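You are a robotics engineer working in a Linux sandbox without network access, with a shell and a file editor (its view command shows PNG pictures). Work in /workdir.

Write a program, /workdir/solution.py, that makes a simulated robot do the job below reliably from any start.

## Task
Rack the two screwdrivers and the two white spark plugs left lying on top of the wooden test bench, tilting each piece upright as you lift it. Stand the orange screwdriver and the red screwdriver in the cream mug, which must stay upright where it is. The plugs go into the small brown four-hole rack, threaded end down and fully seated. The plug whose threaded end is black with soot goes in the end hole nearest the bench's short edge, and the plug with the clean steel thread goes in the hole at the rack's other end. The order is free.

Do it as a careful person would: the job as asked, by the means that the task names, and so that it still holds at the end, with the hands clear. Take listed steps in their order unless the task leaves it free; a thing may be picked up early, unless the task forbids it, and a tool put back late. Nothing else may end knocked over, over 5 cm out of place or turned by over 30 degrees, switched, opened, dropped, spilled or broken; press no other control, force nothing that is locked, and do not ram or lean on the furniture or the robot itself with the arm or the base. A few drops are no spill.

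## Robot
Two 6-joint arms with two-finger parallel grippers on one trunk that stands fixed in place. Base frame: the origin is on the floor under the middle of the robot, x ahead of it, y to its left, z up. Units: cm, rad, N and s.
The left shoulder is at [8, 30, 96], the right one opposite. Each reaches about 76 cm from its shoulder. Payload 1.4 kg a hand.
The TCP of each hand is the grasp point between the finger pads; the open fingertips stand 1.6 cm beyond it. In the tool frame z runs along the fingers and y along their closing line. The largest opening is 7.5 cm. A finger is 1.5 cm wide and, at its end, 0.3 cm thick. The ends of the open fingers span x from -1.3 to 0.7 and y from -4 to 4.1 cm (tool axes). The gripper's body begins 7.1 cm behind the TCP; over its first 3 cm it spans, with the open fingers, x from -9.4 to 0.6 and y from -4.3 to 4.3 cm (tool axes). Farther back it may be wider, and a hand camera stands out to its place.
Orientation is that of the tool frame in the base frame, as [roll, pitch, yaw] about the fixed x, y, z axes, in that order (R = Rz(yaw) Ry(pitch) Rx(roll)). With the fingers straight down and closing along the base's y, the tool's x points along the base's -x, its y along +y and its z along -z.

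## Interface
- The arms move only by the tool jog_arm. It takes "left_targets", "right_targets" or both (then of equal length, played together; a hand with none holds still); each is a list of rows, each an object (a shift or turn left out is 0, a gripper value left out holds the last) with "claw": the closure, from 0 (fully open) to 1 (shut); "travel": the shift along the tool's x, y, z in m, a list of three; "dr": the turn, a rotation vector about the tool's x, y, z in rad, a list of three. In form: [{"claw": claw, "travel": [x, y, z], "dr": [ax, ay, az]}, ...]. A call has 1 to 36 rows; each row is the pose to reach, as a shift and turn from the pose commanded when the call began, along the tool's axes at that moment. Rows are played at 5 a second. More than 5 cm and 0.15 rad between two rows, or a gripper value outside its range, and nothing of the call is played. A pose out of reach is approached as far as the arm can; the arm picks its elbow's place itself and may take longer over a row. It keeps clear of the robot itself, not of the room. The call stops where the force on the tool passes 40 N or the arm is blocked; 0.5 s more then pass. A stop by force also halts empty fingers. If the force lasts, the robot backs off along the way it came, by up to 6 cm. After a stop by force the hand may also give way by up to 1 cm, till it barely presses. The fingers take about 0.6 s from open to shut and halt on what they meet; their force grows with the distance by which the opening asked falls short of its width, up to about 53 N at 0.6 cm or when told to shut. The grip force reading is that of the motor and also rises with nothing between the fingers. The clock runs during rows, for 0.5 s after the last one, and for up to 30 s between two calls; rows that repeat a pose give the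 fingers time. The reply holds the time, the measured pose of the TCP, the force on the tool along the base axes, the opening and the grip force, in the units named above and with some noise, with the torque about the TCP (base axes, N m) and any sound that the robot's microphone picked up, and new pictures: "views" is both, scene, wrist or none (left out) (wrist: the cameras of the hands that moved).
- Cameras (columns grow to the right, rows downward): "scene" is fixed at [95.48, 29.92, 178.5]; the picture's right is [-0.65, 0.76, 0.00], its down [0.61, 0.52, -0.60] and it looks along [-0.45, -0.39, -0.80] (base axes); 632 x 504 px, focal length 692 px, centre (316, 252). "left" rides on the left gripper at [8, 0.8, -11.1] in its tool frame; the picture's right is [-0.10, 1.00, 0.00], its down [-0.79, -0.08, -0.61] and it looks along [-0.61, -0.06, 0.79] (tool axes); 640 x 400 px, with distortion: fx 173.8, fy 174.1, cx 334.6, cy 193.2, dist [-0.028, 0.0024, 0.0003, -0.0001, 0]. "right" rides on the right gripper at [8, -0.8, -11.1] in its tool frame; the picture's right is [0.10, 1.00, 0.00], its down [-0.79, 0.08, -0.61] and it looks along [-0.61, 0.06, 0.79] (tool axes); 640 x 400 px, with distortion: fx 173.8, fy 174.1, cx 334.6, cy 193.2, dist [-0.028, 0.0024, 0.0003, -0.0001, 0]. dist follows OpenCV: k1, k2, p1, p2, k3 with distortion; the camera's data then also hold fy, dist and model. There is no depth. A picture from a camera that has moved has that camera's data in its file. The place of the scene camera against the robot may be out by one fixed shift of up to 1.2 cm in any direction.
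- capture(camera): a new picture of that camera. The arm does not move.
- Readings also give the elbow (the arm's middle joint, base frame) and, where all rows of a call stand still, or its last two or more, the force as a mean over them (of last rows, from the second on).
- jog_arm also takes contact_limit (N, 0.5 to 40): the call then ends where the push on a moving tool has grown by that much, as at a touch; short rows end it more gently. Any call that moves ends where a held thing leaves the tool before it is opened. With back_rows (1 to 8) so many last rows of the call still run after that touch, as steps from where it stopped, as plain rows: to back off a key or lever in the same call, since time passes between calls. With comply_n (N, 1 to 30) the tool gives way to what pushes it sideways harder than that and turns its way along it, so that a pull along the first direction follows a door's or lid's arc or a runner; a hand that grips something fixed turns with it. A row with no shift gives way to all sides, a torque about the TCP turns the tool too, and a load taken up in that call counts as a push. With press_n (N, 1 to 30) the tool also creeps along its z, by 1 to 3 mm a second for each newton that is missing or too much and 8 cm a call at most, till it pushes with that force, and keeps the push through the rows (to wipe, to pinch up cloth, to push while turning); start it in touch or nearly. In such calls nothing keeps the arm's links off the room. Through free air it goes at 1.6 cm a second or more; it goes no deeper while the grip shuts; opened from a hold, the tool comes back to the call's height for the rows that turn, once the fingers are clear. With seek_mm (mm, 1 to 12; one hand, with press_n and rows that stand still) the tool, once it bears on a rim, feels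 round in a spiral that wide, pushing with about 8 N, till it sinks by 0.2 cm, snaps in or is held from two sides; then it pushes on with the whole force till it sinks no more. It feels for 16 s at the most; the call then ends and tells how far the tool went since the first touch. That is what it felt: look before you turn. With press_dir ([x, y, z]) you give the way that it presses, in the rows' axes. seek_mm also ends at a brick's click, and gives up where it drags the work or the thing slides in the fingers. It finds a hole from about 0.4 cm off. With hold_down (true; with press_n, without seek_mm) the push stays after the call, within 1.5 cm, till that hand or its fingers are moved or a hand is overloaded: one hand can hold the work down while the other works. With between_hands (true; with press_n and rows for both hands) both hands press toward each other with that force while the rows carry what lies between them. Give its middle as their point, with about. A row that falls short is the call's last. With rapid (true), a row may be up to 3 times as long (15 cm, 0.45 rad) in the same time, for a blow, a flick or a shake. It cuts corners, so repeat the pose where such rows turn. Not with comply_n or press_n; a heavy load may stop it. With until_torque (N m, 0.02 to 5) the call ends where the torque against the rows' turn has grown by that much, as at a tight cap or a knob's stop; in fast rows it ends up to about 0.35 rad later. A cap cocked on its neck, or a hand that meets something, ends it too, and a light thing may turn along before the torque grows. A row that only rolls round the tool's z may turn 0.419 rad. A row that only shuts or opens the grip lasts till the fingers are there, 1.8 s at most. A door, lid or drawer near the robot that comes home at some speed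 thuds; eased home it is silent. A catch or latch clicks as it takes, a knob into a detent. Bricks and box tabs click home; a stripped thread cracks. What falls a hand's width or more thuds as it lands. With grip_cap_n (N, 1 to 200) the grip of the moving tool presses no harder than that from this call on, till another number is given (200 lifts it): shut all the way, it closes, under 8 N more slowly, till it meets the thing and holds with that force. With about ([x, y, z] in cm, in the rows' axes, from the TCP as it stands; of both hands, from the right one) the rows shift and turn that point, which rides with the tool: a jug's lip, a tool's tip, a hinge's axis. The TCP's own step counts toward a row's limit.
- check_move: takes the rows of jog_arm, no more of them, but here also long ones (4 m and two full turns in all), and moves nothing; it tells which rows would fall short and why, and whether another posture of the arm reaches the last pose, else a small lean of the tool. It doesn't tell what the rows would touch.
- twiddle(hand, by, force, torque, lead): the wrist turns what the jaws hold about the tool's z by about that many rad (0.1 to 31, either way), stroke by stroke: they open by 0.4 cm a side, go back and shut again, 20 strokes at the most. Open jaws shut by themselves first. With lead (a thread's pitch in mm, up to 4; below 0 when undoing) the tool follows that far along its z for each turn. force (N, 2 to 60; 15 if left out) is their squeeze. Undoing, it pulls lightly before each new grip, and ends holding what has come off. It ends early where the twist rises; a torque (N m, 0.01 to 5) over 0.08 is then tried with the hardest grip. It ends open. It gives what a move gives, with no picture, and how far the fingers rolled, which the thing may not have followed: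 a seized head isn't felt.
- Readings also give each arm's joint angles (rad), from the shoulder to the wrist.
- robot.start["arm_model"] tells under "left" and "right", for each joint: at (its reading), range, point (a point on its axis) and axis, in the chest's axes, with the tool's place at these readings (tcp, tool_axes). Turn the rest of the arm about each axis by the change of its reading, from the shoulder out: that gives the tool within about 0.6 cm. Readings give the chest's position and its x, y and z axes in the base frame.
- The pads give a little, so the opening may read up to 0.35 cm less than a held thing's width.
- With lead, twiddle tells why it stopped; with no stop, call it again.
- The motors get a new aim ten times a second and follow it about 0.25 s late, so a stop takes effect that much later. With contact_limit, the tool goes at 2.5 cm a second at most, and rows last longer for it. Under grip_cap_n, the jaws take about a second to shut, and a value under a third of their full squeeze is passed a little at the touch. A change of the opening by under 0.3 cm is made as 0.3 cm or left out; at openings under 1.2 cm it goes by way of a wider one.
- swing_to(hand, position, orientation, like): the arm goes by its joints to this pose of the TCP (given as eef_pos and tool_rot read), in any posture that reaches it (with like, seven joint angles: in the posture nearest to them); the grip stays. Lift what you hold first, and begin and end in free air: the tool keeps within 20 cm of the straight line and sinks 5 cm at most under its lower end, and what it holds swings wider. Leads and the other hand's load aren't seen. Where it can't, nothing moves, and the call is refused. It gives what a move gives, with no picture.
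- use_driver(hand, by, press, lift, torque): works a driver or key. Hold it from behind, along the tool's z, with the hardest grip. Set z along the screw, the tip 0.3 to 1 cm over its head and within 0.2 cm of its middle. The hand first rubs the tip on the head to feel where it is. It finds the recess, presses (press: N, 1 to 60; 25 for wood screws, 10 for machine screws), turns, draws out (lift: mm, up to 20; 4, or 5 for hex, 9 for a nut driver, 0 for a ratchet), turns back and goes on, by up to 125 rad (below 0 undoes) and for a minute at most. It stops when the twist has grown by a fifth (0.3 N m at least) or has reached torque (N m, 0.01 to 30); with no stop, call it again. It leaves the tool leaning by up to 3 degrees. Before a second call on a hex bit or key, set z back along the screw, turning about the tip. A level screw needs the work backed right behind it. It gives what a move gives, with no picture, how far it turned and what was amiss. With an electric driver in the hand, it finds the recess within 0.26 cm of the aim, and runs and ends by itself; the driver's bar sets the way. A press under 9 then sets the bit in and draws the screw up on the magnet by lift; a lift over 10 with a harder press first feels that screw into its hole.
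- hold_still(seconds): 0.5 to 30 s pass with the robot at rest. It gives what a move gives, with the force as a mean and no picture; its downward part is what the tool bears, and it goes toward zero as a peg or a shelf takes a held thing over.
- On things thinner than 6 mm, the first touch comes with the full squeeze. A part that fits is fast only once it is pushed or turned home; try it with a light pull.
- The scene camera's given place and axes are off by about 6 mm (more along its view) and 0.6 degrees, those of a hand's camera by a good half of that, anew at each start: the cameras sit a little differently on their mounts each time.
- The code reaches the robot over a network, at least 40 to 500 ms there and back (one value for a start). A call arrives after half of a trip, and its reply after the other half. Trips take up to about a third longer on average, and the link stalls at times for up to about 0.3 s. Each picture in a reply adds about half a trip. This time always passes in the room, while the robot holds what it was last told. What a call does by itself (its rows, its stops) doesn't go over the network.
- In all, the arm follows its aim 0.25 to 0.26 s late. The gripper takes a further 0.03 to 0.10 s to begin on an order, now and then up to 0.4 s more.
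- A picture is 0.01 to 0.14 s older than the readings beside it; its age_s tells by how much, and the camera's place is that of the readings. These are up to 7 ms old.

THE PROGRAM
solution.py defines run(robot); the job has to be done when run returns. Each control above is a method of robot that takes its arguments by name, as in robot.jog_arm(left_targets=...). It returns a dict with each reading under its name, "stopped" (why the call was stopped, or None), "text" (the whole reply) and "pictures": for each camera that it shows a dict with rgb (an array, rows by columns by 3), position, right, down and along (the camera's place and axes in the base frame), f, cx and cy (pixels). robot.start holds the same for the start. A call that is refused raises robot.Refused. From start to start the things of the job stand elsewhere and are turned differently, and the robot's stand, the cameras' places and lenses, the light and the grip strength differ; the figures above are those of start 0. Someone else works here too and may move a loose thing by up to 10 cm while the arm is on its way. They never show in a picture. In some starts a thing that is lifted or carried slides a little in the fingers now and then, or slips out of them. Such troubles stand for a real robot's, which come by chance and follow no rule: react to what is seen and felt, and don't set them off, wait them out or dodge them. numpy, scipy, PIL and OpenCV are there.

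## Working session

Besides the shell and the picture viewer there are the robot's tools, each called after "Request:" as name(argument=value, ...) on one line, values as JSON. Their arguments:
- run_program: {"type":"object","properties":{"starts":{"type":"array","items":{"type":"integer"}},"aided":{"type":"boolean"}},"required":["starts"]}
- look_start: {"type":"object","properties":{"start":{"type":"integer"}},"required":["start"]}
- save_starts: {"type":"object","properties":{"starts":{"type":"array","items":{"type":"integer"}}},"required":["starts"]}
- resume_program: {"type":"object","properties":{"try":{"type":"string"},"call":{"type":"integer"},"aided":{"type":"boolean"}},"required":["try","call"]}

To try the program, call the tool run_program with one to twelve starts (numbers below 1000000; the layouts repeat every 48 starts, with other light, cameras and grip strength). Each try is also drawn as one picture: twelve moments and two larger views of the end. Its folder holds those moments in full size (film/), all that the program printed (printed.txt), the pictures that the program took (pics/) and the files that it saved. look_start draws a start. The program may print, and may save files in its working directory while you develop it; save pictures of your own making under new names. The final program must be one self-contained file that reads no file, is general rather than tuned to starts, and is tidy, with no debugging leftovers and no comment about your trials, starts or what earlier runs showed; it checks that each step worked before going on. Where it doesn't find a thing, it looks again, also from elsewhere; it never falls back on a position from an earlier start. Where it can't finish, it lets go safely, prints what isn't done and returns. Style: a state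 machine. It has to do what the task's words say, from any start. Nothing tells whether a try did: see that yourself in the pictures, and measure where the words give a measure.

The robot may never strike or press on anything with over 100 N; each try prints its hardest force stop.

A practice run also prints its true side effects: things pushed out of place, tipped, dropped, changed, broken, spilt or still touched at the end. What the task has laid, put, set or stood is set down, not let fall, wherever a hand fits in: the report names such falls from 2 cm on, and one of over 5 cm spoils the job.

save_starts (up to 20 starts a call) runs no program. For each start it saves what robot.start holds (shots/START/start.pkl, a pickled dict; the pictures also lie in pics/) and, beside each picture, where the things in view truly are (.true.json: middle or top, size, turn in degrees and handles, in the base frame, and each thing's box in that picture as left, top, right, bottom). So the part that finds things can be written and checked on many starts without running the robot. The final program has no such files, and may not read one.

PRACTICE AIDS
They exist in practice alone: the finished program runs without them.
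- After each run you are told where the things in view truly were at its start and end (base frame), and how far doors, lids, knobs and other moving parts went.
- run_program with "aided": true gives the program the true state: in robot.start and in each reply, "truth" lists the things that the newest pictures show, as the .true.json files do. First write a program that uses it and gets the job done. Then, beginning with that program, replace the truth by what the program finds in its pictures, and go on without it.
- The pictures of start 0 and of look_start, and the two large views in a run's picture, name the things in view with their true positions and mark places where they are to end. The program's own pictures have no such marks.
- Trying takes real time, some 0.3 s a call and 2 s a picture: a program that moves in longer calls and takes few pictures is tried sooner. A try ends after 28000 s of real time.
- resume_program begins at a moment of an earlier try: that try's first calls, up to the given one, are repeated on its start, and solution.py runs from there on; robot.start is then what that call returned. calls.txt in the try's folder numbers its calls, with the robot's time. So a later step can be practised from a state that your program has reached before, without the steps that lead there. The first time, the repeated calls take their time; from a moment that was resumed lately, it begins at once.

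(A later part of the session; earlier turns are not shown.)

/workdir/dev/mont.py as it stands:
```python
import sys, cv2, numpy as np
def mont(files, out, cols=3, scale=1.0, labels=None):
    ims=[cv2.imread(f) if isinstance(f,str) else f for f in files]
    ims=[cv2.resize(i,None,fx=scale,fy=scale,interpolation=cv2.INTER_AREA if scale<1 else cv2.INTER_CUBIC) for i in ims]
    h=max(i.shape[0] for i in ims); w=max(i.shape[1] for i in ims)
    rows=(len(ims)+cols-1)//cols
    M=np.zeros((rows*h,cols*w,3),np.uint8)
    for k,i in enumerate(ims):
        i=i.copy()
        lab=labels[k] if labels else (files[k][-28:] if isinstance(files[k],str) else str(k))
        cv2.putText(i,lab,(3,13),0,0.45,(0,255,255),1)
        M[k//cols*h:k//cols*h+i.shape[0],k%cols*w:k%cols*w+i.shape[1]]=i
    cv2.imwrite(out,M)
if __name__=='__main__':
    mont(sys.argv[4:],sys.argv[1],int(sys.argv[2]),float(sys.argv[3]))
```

View /workdir/dev/m2.png

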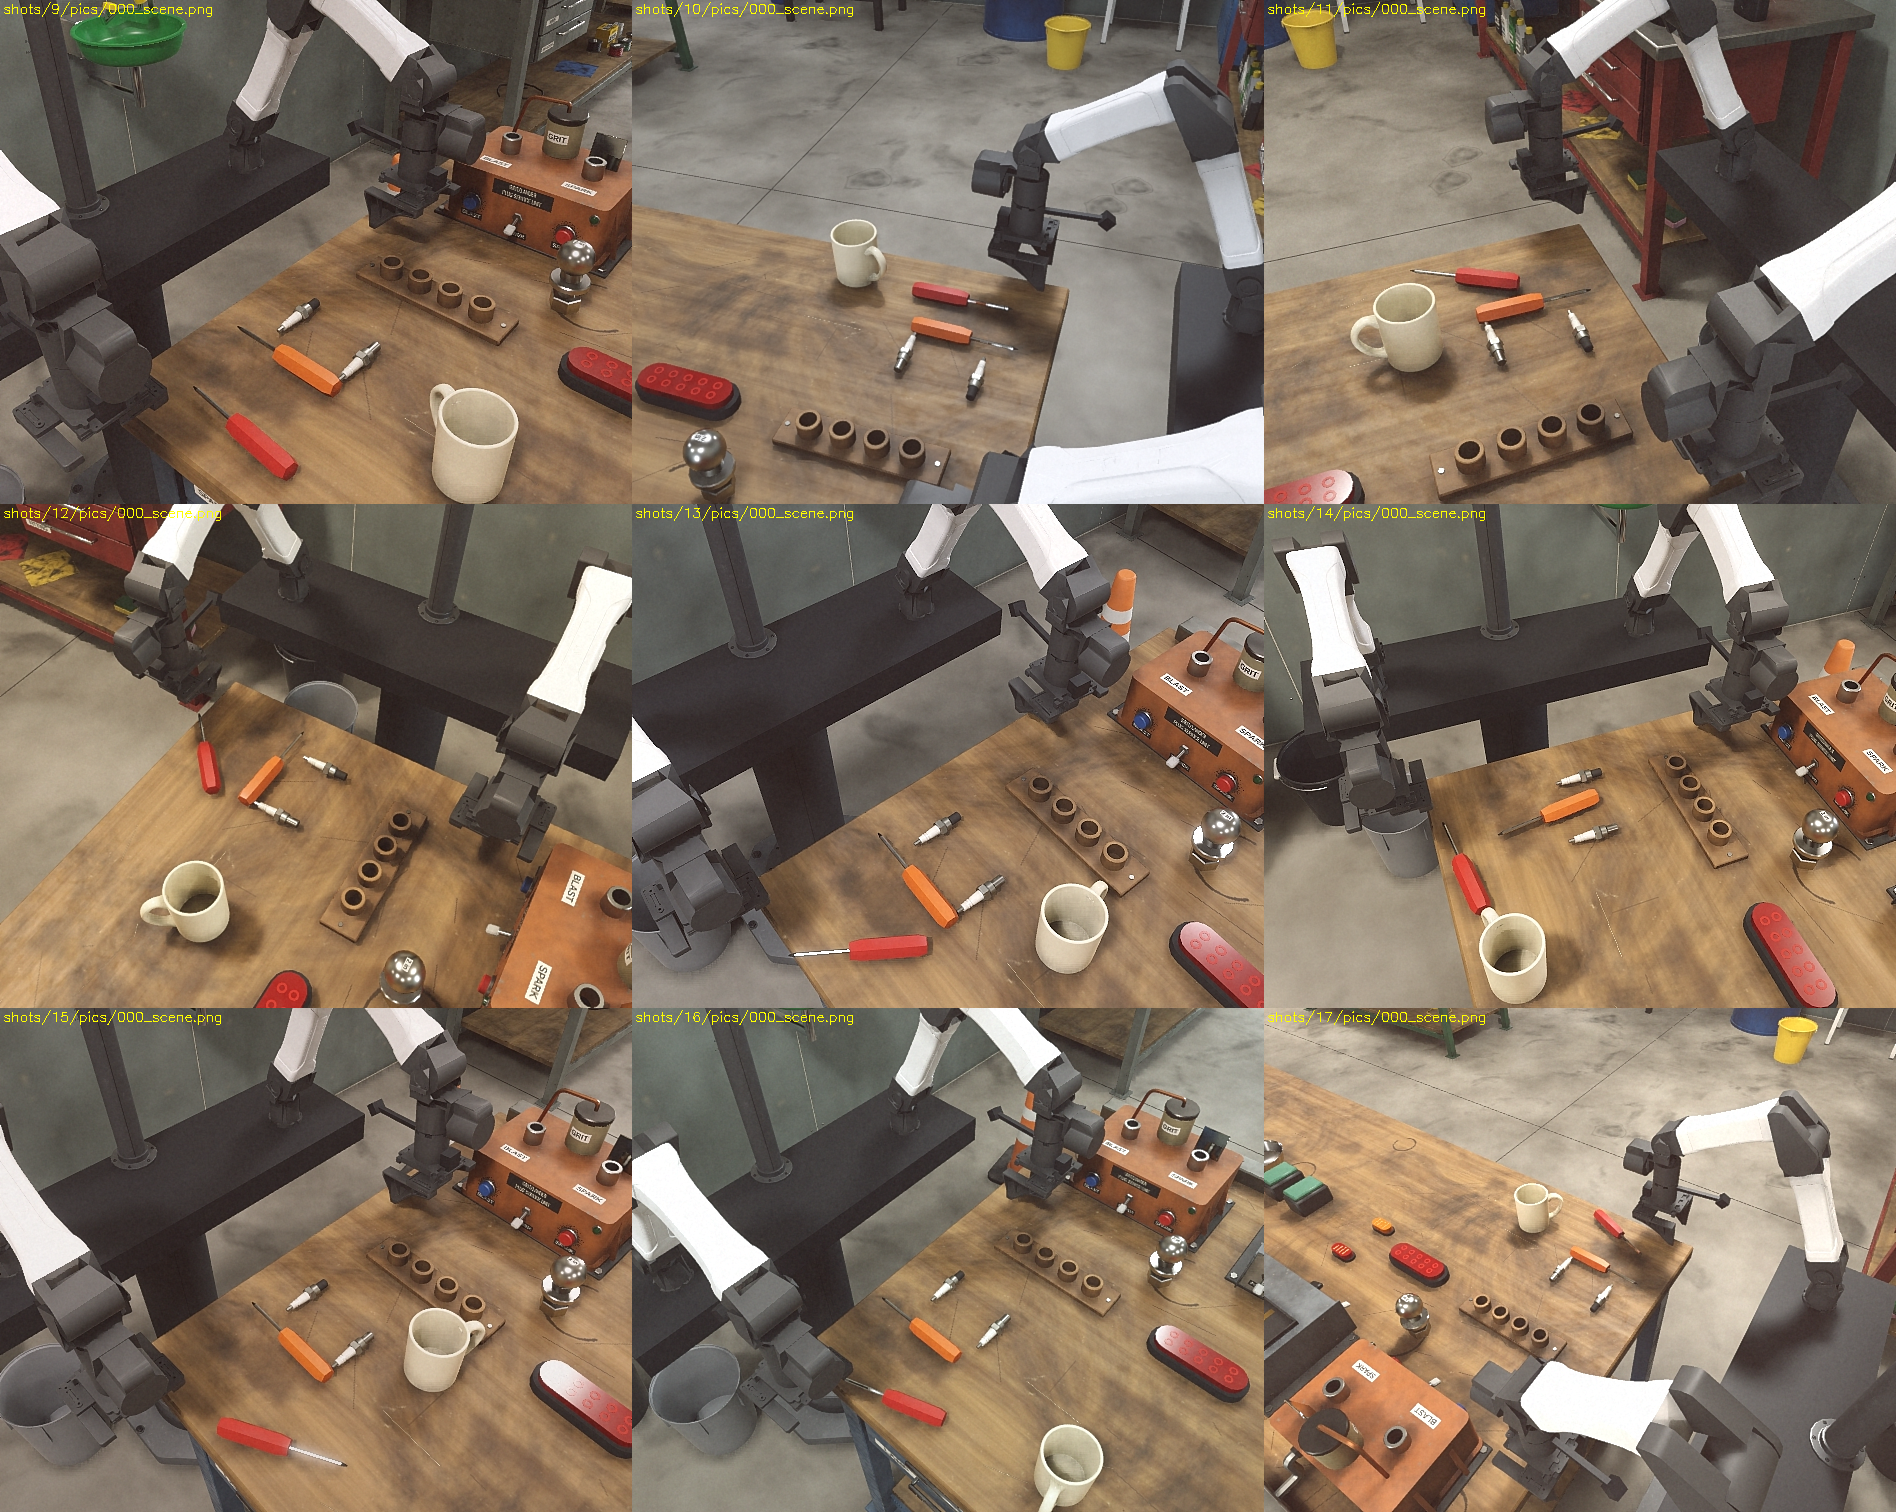

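View /workdir/dev/m3.png

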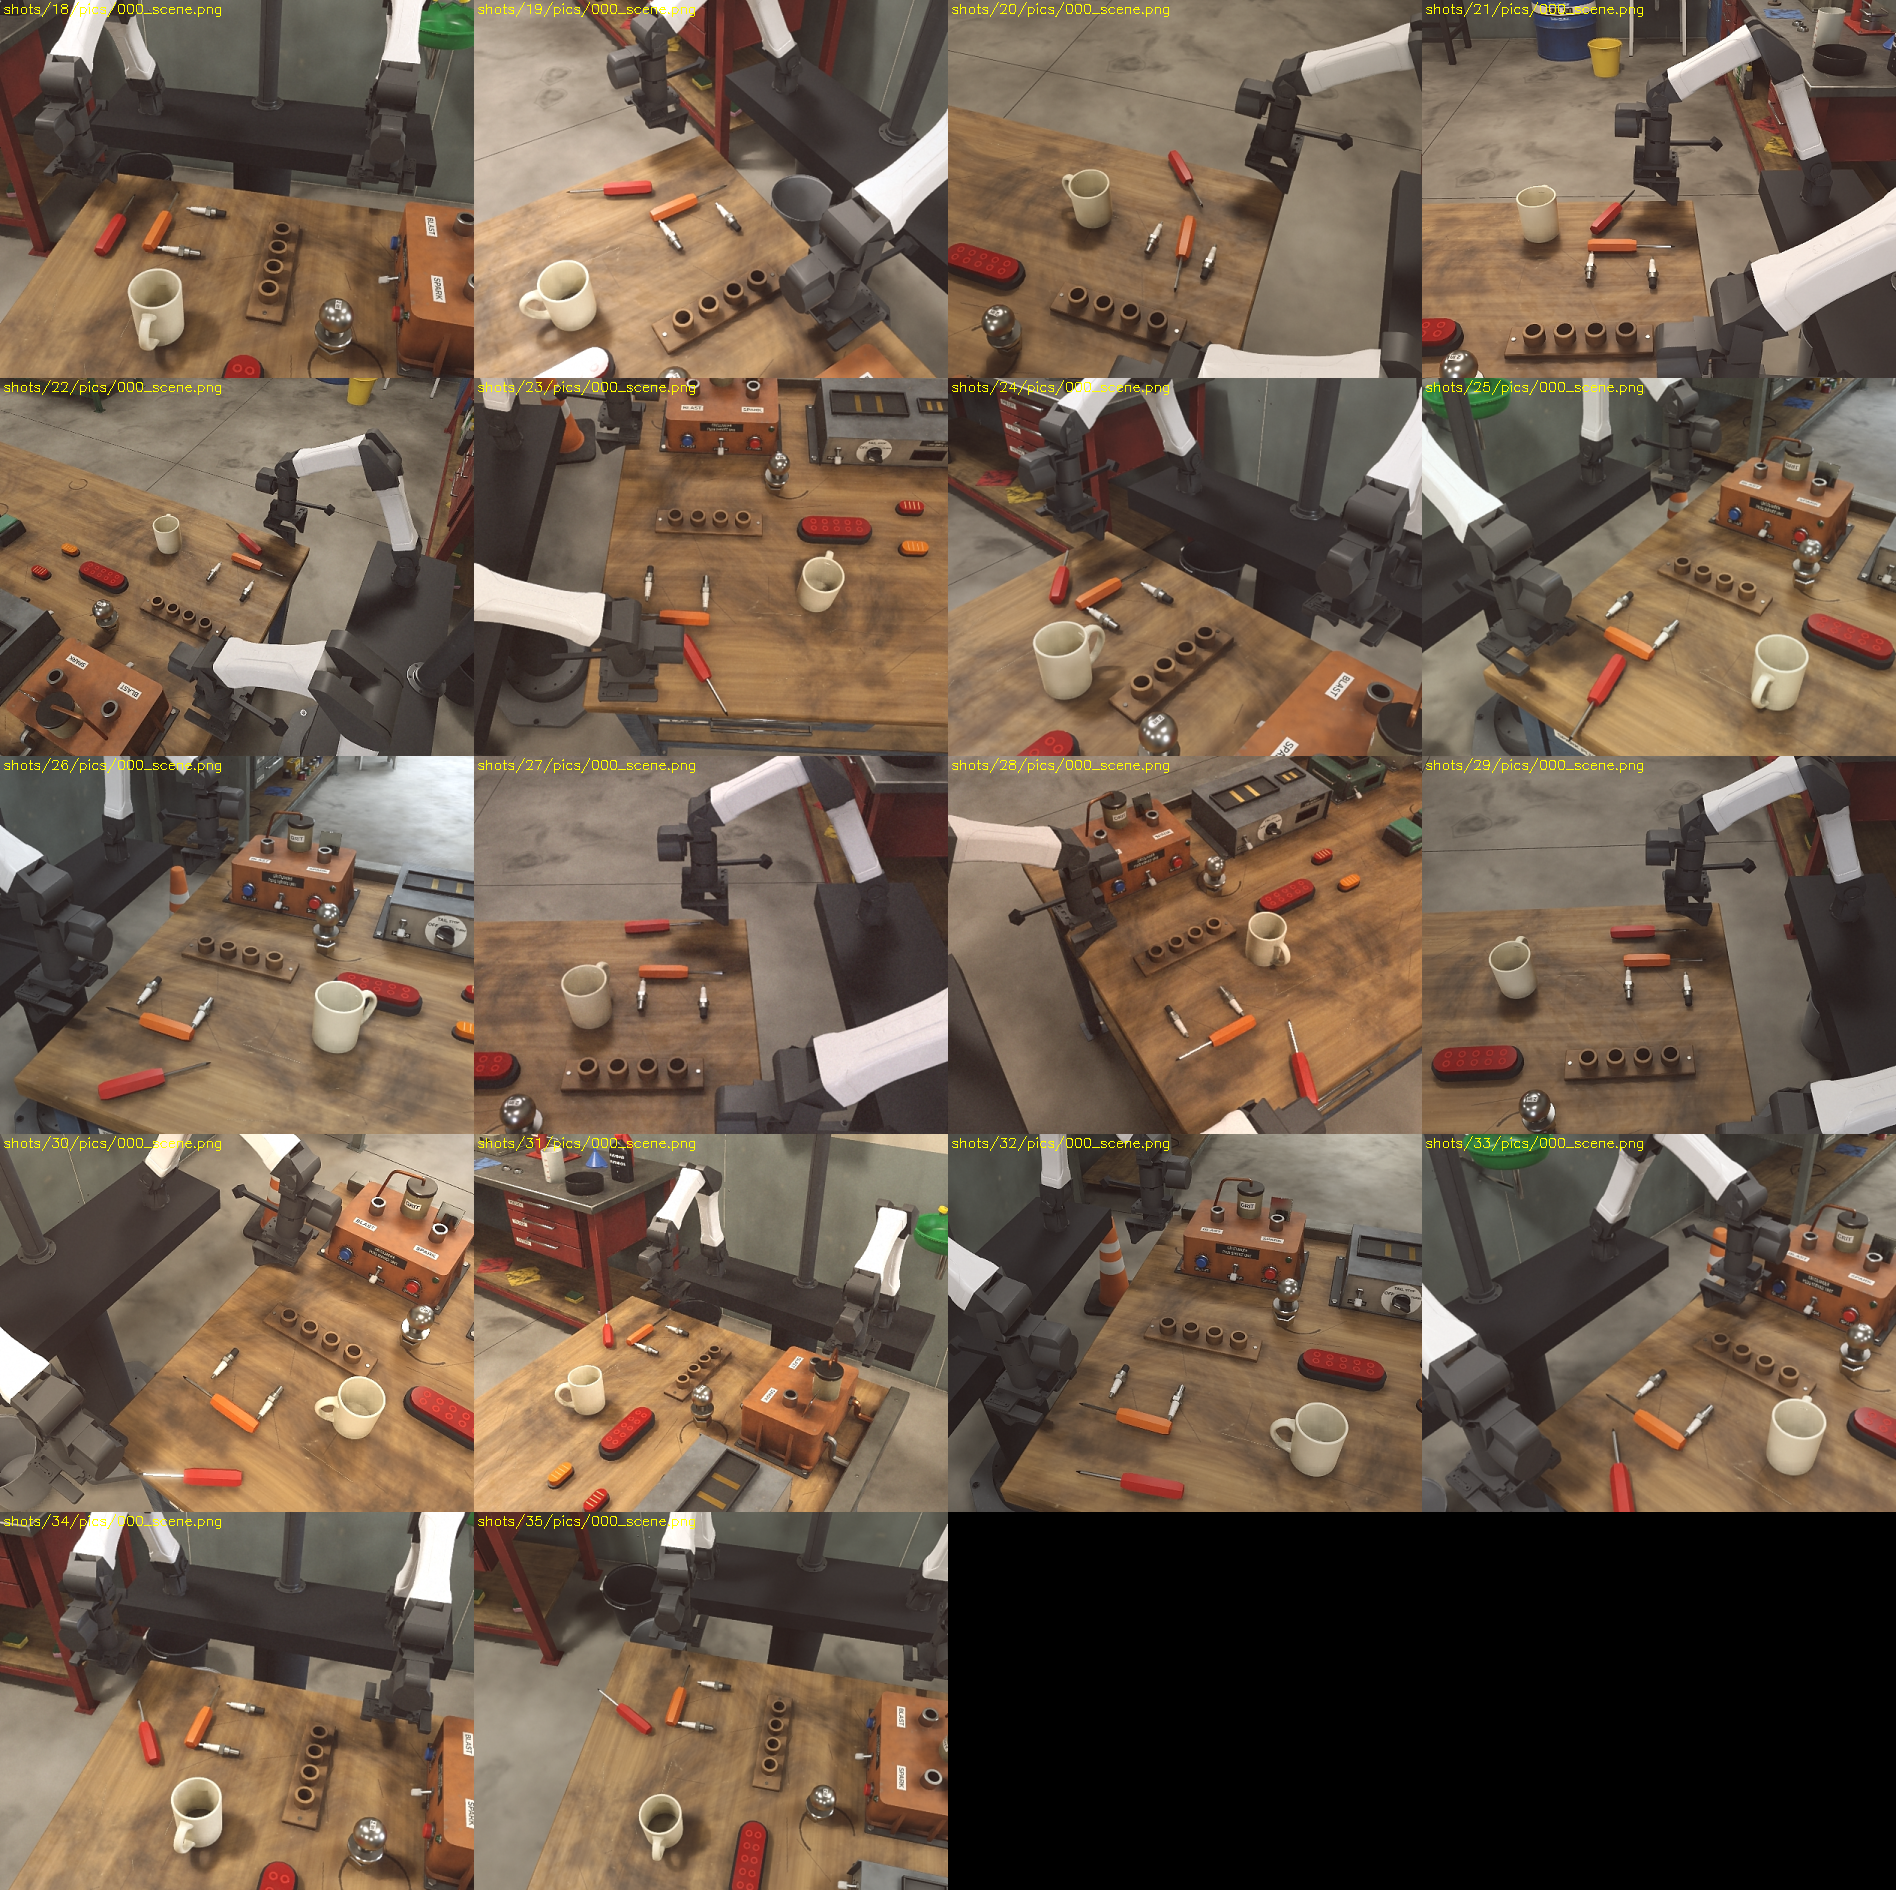

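```bash
cd /workdir; cat > dev/kin.py <<'E'
import numpy as np
from scipy.spatial.transform import Rotation as Rot
L1,L2,BEND,L3=26.4,25.224,0.2402,7.4
TOOL=np.array([4.4,0,16.64])
LIM=np.array([[-2.583,3.019],[-1.536,2.059],[0.035,3.054],[-1.536,1.536],[0.035,3.107],[-2.059,2.059]])
def rx(a): c,s=np.cos(a),np.sin(a); return np.array([[1,0,0],[0,c,-s],[0,s,c]])
def ry(a): c,s=np.cos(a),np.sin(a); return np.array([[c,0,s],[0,1,0],[-s,0,c]])
def rz(a): c,s=np.cos(a),np.sin(a); return np.array([[c,-s,0],[s,c,0],[0,0,1]])
def rpy(v): return Rot.from_euler('xyz',v).as_matrix()
def to_rpy(R): return Rot.from_matrix(R).as_euler('xyz')
def fk(side,q):
    m=1 if side=='right' else -1
    B=np.array([6,-30*m,96.0])
    R=rz(m*q[0]); S=B+R@[2,0,0]
    E=S+R@ry(q[1])@[0,0,L1]
    J=E+R@ry(q[1]+q[2]-BEND)@[0,0,L2]
    R4=R@ry(q[1]+q[2]+q[3]); W=J+R4@[0,0,L3]
    Rt=R4@rx(m*(q[4]-np.pi/2))@rz(m*q[5])
    return W+Rt@TOOL,Rt,(S,E,J,W)
E
python3 - <<'E'
import sys; sys.path.insert(0,'dev')
from kin import *
import pickle
for s in range(0,36,5):
    d=pickle.load(open(f'shots/{s}/start.pkl','rb'))
    for side in ['left','right']:
        m=d['arm_model'][side]; q=np.delete(m['at'],2)
        p,R,pts=fk(side,q)
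        print(s,side,(p-[0,0,96]-m['tcp']).round(2),np.abs(R.T-np.array(m['tool_axes'])).max().round(4),(p-d[side+'_eef_pos']).round(2),np.round(q,3))
        c=d['pictures'][side]; R=rpy(d[side+'_tool_rot']); 
        print('   cam',(R.T@(c['position']-d[side+'_eef_pos'])).round(2),(R.T@c['right']).round(3),(R.T@c['along']).round(3),c['dist'],c['f'],c['cx'])
E
```

```text
0 left [ 0.01  0.   -0.01] 0.0001 [ 0.02  0.   -0.04] [-0.005  0.135  2.061  0.938  1.562 -0.005]
   cam [  8.04   0.74 -11.09] [-0.097  0.995 -0.002] [-0.609 -0.058  0.791] [-0.028   0.0024  0.0003 -0.0001  0.    ] 173.8 334.6
0 right [ 0.   -0.   -0.01] 0.0001 [0.01 0.01 0.  ] [-0.004  0.464  1.626  1.039  1.563 -0.006]
   cam [  8.01  -0.81 -11.06] [ 0.098  0.995 -0.002] [-0.609  0.062  0.791] [-0.028   0.0024  0.0003 -0.0001  0.    ] 173.8 334.6
5 left [ 0.01  0.   -0.01] 0.0002 [0.01 0.01 0.02] [-0.006  0.138  2.066  0.934  1.564 -0.005]
   cam [  7.96   0.78 -11.17] [-0.097  0.995 -0.001] [-0.609 -0.059  0.791] [-0.028   0.0024  0.0003 -0.0001  0.    ] 173.8 334.6
5 right [ 0.   -0.   -0.01] 0.0002 [ 0.   -0.01 -0.02] [ 0.005  0.14   2.067  0.945  1.578 -0.005]
   cam [  8.05  -0.77 -11.04] [ 0.096  0.995 -0.   ] [-0.61   0.059  0.79 ] [-0.028   0.0024  0.0003 -0.0001  0.    ] 173.8 334.6
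10 left [-0.   -0.   -0.01] 0.0001 [ 0.02 -0.01 -0.02] [-0.004  0.136  2.059  0.96   1.57  -0.006]
   cam [  8.06   0.83 -11.15] [-0.098  0.995  0.002] [-0.608 -0.061  0.791] [-0.028   0.0024  0.0003 -0.0001  0.    ] 173.8 334.6
10 right [ 0.    0.   -0.01] 0.0001 [ 0.01  0.   -0.02] [-0.005  0.466  1.628  1.045  1.57  -0.006]
   cam [  8.06  -0.8  -11.08] [0.098 0.995 0.001] [-0.608  0.059  0.792] [-0.028   0.0024  0.0003 -0.0001  0.    ] 173.8 334.6
15 left [ 0.   -0.   -0.01] 0.0001 [ 0.    0.01 -0.02] [-0.005  0.467  1.61   1.063  1.563 -0.006]
   cam [  8.07   0.84 -11.1 ] [-0.098  0.995 -0.001] [-0.609 -0.059  0.791] [-0.028   0.0024  0.0003 -0.0001  0.    ] 173.8 334.6
15 right [ 0.    0.01 -0.01] 0.0001 [-0.01 -0.01 -0.  ] [ 0.005  0.466  1.628  1.041  1.566 -0.005]
   cam [  8.07  -0.8  -11.08] [ 0.096  0.995 -0.   ] [-0.61   0.059  0.791] [-0.028   0.0024  0.0003 -0.0001  0.    ] 173.8 334.6
20 left [-0.   -0.   -0.01] 0.0001 [-0.01 -0.   -0.01] [-0.004  0.465  1.624  1.051  1.576 -0.005]
   cam [  8.07   0.75 -11.14] [-0.097  0.995  0.   ] [-0.609 -0.06   0.791] [-0.028   0.0024  0.0003 -0.0001  0.    ] 173.8 334.6
20 right [ 0.    0.   -0.01] 0.0001 [ 0.    0.   -0.03] [-0.004  0.465  1.627  1.048  1.563 -0.008]
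   cam [  8.01  -0.84 -11.05] [ 0.097  0.995 -0.   ] [-0.609  0.06   0.791] [-0.028   0.0024  0.0003 -0.0001  0.    ] 173.8 334.6
25 left [ 0.    0.   -0.01] 0.0001 [ 0.01  0.   -0.01] [-0.005  0.133  2.056  0.964  1.577 -0.005]
   cam [  8.09   0.81 -11.13] [-0.098  0.995  0.001] [-0.608 -0.06   0.791] [-0.028   0.0024  0.0003 -0.0001  0.    ] 173.8 334.6
25 right [-0.   -0.   -0.01] 0.0001 [-0.    0.02 -0.01] [-0.005  0.466  1.627  1.058  1.562 -0.007]
   cam [  8.04  -0.81 -11.08] [0.098 0.995 0.001] [-0.608  0.059  0.791] [-0.028   0.0024  0.0003 -0.0001  0.    ] 173.8 334.6
30 left [-0.   -0.   -0.01] 0.0001 [-0.01  0.01 -0.01] [-0.005  0.467  1.625  1.04   1.562 -0.005]
   cam [  8.01   0.74 -11.13] [-0.098  0.995 -0.   ] [-0.609 -0.06   0.791] [-0.028   0.0024  0.0003 -0.0001  0.    ] 173.8 334.6
30 right [ 0.    0.   -0.02] 0.0001 [ 0.    0.   -0.03] [-0.002  0.468  1.628  1.043  1.571 -0.005]
   cam [  7.98  -0.77 -11.06] [0.096 0.995 0.   ] [-0.609  0.059  0.791] [-0.028   0.0024  0.0003 -0.0001  0.    ] 173.8 334.6
35 left [ 0.    0.   -0.01] 0.0001 [ 0.   -0.01 -0.01] [ 0.005  0.139  2.066  0.934  1.564 -0.005]
   cam [  8.01   0.83 -11.15] [-0.097  0.995 -0.   ] [-0.609 -0.059  0.791] [-0.028   0.0024  0.0003 -0.0001  0.    ] 173.8 334.6
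35 right [ 0.01 -0.   -0.  ] 0.0002 [ 0.01 -0.01 -0.01] [ 0.005  0.14   2.066  0.936  1.575 -0.005]
   cam [  8.05  -0.78 -11.07] [ 0.098  0.995 -0.002] [-0.609  0.061  0.791] [-0.028   0.0024  0.0003 -0.0001  0.    ] 173.8 334.6
```

```bash
cd /workdir; python3 dev/mont.py dev/m1.png 3 1 shots/{0..5}/pics/000_right.png shots/{0..5}/pics/000_left.png
```

```text
(no output)
```

View /workdir/dev/m1.png

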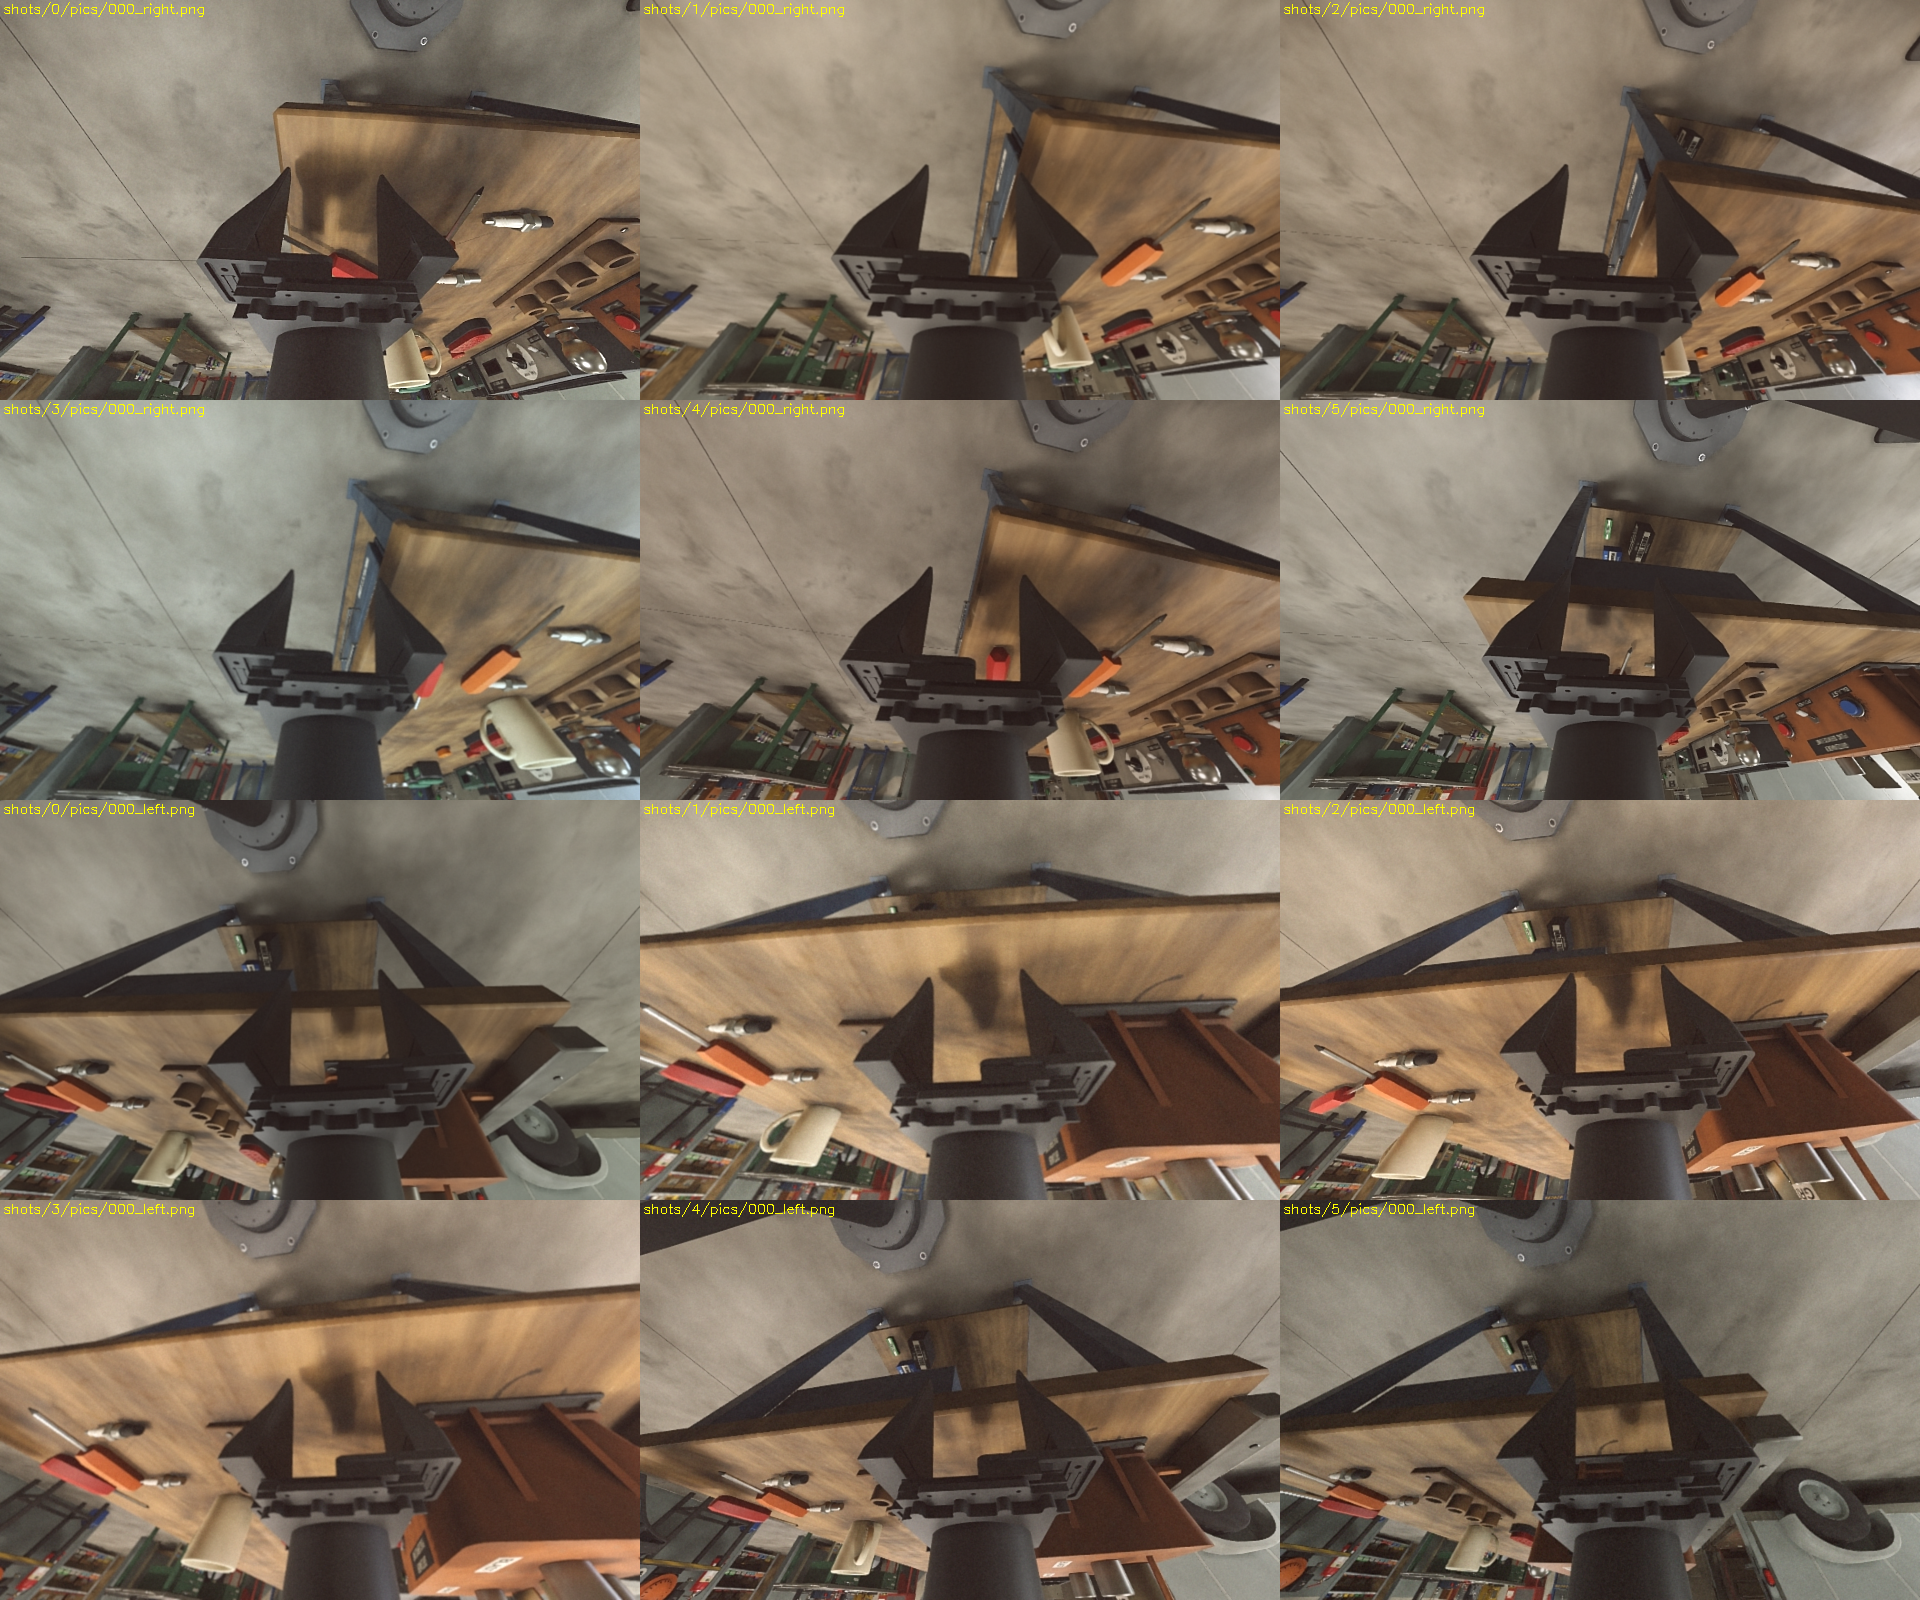

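```bash
cd /workdir; cat >> dev/kin.py <<'E'
def ik(side,p,R):
    """vectorised; returns q (N,6), margin (N,) in rad-ish"""
    m=1 if side=='right' else -1
    p=np.atleast_2d(p); R=np.asarray(R).reshape(-1,3,3)
    W=p-R@TOOL-np.array([6,-30*m,96.0])
    a=np.arctan2(W[:,1],W[:,0]); r=np.hypot(W[:,0],W[:,1])-2
    c,s=np.cos(a),np.sin(a)
    def loc(v): return c*v[:,0]+s*v[:,1],-s*v[:,0]+c*v[:,1],v[:,2]
    zr,zt,zz=loc(R[:,:,2]); xr,xt,xz=loc(R[:,:,0]); yr,yt,yz=loc(R[:,:,1])
    b=-np.arcsin(np.clip(zt,-1,1)); S=np.arctan2(zr,zz); S=np.where(S<-np.pi/4,S+2*np.pi,S)
    ex=xr*np.cos(S)-xz*np.sin(S); ey=yr*np.cos(S)-yz*np.sin(S)
    g=np.arctan2(-ey,ex)
    jr=r-L3*np.sin(S); jz=W[:,2]-L3*np.cos(S); D=np.hypot(jr,jz)
    el=np.arccos(np.clip((D*D-L1*L1-L2*L2)/(2*L1*L2),-1,1))
    q2=np.arctan2(jr,jz)-np.arctan2(L2*np.sin(el),L1+L2*np.cos(el))
    q3=el+BEND
    q=np.stack([m*a,q2,q3,S-q2-q3,m*b+np.pi/2,m*g],1)
    lim=np.minimum(q-LIM[:,0],LIM[:,1]-q).min(1)
    return q,lim,L1+L2-D
E
cat > dev/log.py <<'E'
import pickle, numpy as np
class Rec:
    """records every call and reply"""
    def __init__(s,robot):
        s._r=robot; s.start=robot.start; s.Refused=robot.Refused; s._f=open('log.pkl','wb'); s.n=0
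        pickle.dump(('start',{},robot.start),s._f); s._f.flush()
    def note(s,name,data):
        pickle.dump(('note:'+name,data,{}),s._f); s._f.flush()
    def __getattr__(s,name):
        f=getattr(s._r,name)
        def g(**k):
            s.n+=1
            r=f(**k)
            pickle.dump((name,k,r),s._f); s._f.flush()
            return r
        return g
def load(path):
    out=[]
    with open(path,'rb') as f:
        while True:
            try: out.append(pickle.load(f))
            except EOFError: return out
E
cat > solution.py <<'E'
import sys, os
sys.path.insert(0,'/workdir/dev')
from kin import *
from log import Rec
class Arm:
    def __init__(s,rb,side):
        s.rb=rb; s.side=side; s.r=rb.start
        s.cp=np.array(s.r[side+'_eef_pos']); s.cR=rpy(s.r[side+'_tool_rot'])
    def meas(s): return np.array(s.r[s.side+'_eef_pos']),rpy(s.r[s.side+'_tool_rot'])
    def go(s,p,R,views=None,hold=0,step=3.0,**k):
        p=np.array(p,float)
        d=s.cR.T@(p-s.cp); w=Rot.from_matrix(s.cR.T@R).as_rotvec()
        n=int(max(1,np.ceil(np.linalg.norm(d)/step),np.ceil(np.linalg.norm(w)/0.12)))
        rows=[dict(travel=list(d*min(1,(i+1)/n)/100),dr=list(w*min(1,(i+1)/n))) for i in range(n+hold)]
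        if views: k['views']=views
        s.r=s.rb.jog_arm(**{s.side+'_targets':rows},**k)
        s.cp,s.cR=p,R
        s.rep()
    def swing(s,p,R):
        s.r=s.rb.swing_to(hand=s.side,position=list(map(float,p)),orientation=list(to_rpy(R)))
        s.cp,s.cR=np.array(p,float),R
        s.rep()
    def rep(s):
        mp,mR=s.meas(); q=ik(s.side,s.cp,s.cR)[0][0]
        print(s.rb.n,'t',s.r['time'],'cmd',s.cp.round(2),'err',(mp-s.cp).round(2),np.degrees(Rot.from_matrix(mR@s.cR.T).as_rotvec()).round(2),'dq',(np.delete(s.r[s.side+'_joint angles'],2)-q).round(3),'F',s.r[s.side+'_force'],s.r['stopped'])
DOWN=np.diag([-1.,1,-1])
def run(robot):
    print(os.getcwd(), type(robot), [a for a in dir(robot) if a[0]!='_'])
    rb=Rec(robot)
    A=Arm(rb,'right')
    A.go(A.cp+[0,0,10],A.cR)
    print(A.r['text'])
    A.swing([42,-22,102],rz(0.4)@ry(-0.3)@DOWN)
    print(A.r['text'])
    r=rb.capture(camera='right'); print(r['text'], r.keys())
    r=rb.capture(camera='scene')
    A.go([47,-10,96],rz(0.4)@ry(-0.2)@DOWN,views='both')
    A.go([45,-9,92],rz(0.4)@ry(-0.2)@DOWN,views='wrist')
    A.go([45,-9,92],rz(np.pi/2)@ry(-0.2)@DOWN,views='both')
    A.go([45,-9,90.5],rz(np.pi/2)@ry(-0.0)@DOWN,views='wrist')
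    # small steps
    for d in [[.1,0,0]]*4+[[-.1,0,0]]*6+[[0,.1,0]]*4+[[0,-.1,0]]*6+[[0,0,.1]]*8+[[0,0,-.1]]*8:
        A.go(A.cp+d,A.cR)
    A.go([47,-6,98],rz(np.pi/2)@ry(-0.0)@DOWN,views='wrist')
    A.go([52,4,96],rz(0.7)@ry(-0.6)@DOWN,views='both')
    A.go([53,7,93],rz(0.7)@ry(-0.6)@DOWN,views='wrist')
    A.go([56,-11,95],rz(0.4)@ry(-0.5)@DOWN,views='wrist')
    A.go([55,-25,95],rz(0.1)@ry(-0.5)@DOWN,views='wrist')
    A.go([70,-16,105],rz(0.2)@ry(-1.1)@DOWN,views='both')
    A.go([76,-14,105],rz(0.2)@ry(-1.4)@DOWN,views='both')
    A.go([76,-14,105],rz(0.2)@ry(-1.4)@DOWN@rz(1.57),views='both')
    A.go([50,-20,105],rz(0.2)@ry(-0.4)@DOWN,views='both')
E
python3 - <<'E'
import sys; sys.path.insert(0,'dev')
from kin import *
rng=np.random.default_rng(0)
for side in ['left','right']:
    for i in range(4):
        q=rng.uniform([-1,0,0.5,-1,0.5,-2],[1,1,2,1,2.5,2]); p,R,_=fk(side,q); print(np.abs(ik(side,p,R)[0]-q).max())
E
```

```text
7.771561172376096e-15
2.220446049250313e-16
6.661338147750939e-16
5.329070518200751e-15
4.440892098500626e-16
1.9984014443252818e-15
6.661338147750939e-16
6.661338147750939e-16
```

Request:
run_program(starts=[0], aided=true)

```text
start 0: the program ran to its end; ended at 58 s after 53 calls; force stops 0; side effects: none; picture: runs/003_start0/film.png
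truly, at the start (base frame, cm): spare spark plug middle [57.0, -11.0, 87.0], turned 1.0 degrees; fourth plug rack hole top [64.5, 7.0, 87.2], turned 0.0 degrees; short screwdriver middle [49.6, -16.5, 87.3], turned 88.0 degrees; mug middle [78.5, -12.6, 90.7], turned 107.0 degrees; short screwdriver middle [52.8, -28.6, 87.3], turned 140.0 degrees; fouled spark plug middle [45.0, -9.1, 87.0], turned 0.0 degrees; first plug rack hole top [49.5, 7.0, 87.2], turned 0.0 degrees; plug tester blast button middle [51.0, 27.2, 91.2], slid to -0.0 (shut 0.0, open 0.5); plug tester power switch middle [59.0, 25.9, 90.0], turned to -0.0 degrees (shut 0.0, open 50.0); plug tester spark button middle [67.0, 27.2, 91.2], slid to -0.0 (shut 0.0, open 0.5); hitch ball middle [72.0, 18.0, 91.4], turned 0.0 degrees
truly, at the end (base frame, cm): spare spark plug middle [58.2, -13.1, 87.0], turned 21.0 degrees; fourth plug rack hole top [64.5, 7.0, 87.2], turned 0.0 degrees; short screwdriver middle [49.1, -18.7, 87.3], turned 34.0 degrees; mug middle [79.1, -13.9, 90.7], turned 104.0 degrees; short screwdriver middle [52.8, -33.2, 87.3], turned 121.0 degrees; fouled spark plug middle [45.2, -9.0, 87.0], turned 10.0 degrees; first plug rack hole top [49.5, 7.0, 87.2], turned 0.0 degrees; plug tester blast button middle [51.0, 27.2, 91.2], slid to -0.0 (shut 0.0, open 0.5); plug tester power switch middle [59.0, 25.9, 90.0], turned to -0.0 degrees (shut 0.0, open 50.0); plug tester spark button middle [67.0, 27.2, 91.2], slid to -0.0 (shut 0.0, open 0.5); hitch ball middle [72.0, 18.0, 91.4], turned 0.0 degrees
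truly, parts that move: plug tester blast button slides from 0 (shut) to 5 (open) mm: -0 at the start, -0 to -0 on the way, -0 at the end; plug tester power switch turns from 0 (shut) to 50 (open) degrees: -0 at the start, -0 to -0 on the way, -0 at the end; plug tester spark button slides from 0 (shut) to 5 (open) mm: -0 at the start, -0 to -0 on the way, -0 at the end; lamp tester power switch turns from 0 (shut) to 50 (open) degrees: -0 at the start, -0 to -0 on the way, -0 at the end
 ] F [-0.7, 0.1, -1.5] None
37 t 32.8 cmd [44.8 -9.2 91.2] err [-0.15  0.03 -0.64] [-0.23  0.78 -0.01] dq [-0.     0.01   0.01  -0.006 -0.005 -0.   ] F [-0.4, 0.0, -2.0] None
38 t 33.6 cmd [44.8 -9.2 91.1] err [-0.12  0.1  -0.57] [-0.12  0.72  0.1 ] dq [ 0.002  0.011  0.004 -0.004 -0.005 -0.   ] F [3.9, 2.0, 1.0] None
39 t 34.4 cmd [44.8 -9.2 91. ] err [-0.09  0.04 -0.47] [-0.11  0.72 -0.01] dq [-0.     0.011 -0.     0.    -0.005 -0.   ] F [3.2, 1.8, 0.4] None
40 t 35.2 cmd [44.8 -9.2 90.9] err [-0.1   0.04 -0.36] [-0.11  0.72 -0.01] dq [-0.     0.011 -0.005  0.004 -0.005 -0.   ] F [2.9, 1.2, 0.8] None
41 t 36.0 cmd [44.8 -9.2 90.8] err [-0.09  0.08 -0.36] [-0.12  0.61  0.1 ] dq [ 0.002  0.011 -0.006  0.003 -0.005 -0.   ] F [4.7, 4.4, 0.1] None
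42 t 36.8 cmd [44.8 -9.2 90.7] err [-0.11  0.05 -0.47] [-0.23  0.72 -0.01] dq [-0.     0.011 -0.001  0.    -0.005 -0.   ] F [4.7, 2.5, 0.9] None
43 t 37.8 cmd [44.8 -9.2 90.6] err [-0.1   0.09 -0.42] [-0.12  0.61  0.1 ] dq [ 0.002  0.011 -0.003  0.001 -0.004 -0.   ] F [5.4, 2.7, 0.9] None
44 t 38.6 cmd [44.8 -9.2 90.5] err [-0.1   0.09 -0.32] [-0.12  0.61  0.1 ] dq [ 0.002  0.011 -0.007  0.006 -0.004 -0.   ] F [4.0, 2.9, 1.2] None
45 t 39.6 cmd [47. -6. 98.] err [ 0.03 -1.28 -4.64] [ 2.47 -3.41  0.03] dq [-0.023 -0.171  0.463 -0.366 -0.005 -0.025] F [-9.1, -6.7, -5.5] None
46 t 42.0 cmd [52.  4. 96.] err [-1.37 -2.08 -5.08] [-0.24  0.7   0.39] dq [-0.02  -0.153  0.472 -0.307 -0.016 -0.019] F [10.7, 5.7, 0.8] None
47 t 43.1 cmd [53.  7. 93.] err [-2.22 -4.33 -2.45] [-1.68  1.5  -0.12] dq [-0.038 -0.372  0.791 -0.378 -0.012 -0.035] F [-8.5, -10.8, 8.0] None
48 t 45.3 cmd [ 56. -11.  95.] err [-1.41 -1.58 -5.46] [0.31 0.38 0.33] dq [-0.023 -0.094  0.377 -0.278 -0.02  -0.023] F [9.1, 3.8, -0.6] None
49 t 47.0 cmd [ 55. -25.  95.] err [-1.32 -1.45 -4.9 ] [ 0.54 -0.    0.78] dq [-0.036 -0.039  0.258 -0.219 -0.031 -0.039] F [9.5, 1.2, 0.3] None
50 t 49.0 cmd [ 70. -16. 105.] err [-1.81 -2.12 -4.44] [ 0.04 -0.17 -0.12] dq [-0.032 -0.156  0.45  -0.296 -0.028 -0.014] F [-5.9, -2.3, -1.5] None
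51 t 50.4 cmd [ 76. -14. 105.] err [-1.7  -2.18 -4.34] [-0.2   0.19  0.07] dq [-0.033 -0.116  0.381 -0.261 -0.033 -0.008] F [-11.6, -2.7, -0.5] None
52 t 53.9 cmd [ 76. -14. 105.] err [-1.46 -1.74 -3.39] [-0.11 -1.23  0.07] dq [-0.027 -0.045  0.24  -0.214 -0.027 -0.009] F [-1.9, 0.3, 1.0] None
53 t 57.8 cmd [ 50. -20. 105.] err [-1.23 -2.   -5.12] [ 0.31 -0.05 -0.24] dq [-0.042 -0.175  0.488 -0.312 -0.02  -0.033] F [1.2, 0.0, -0.9] None
```

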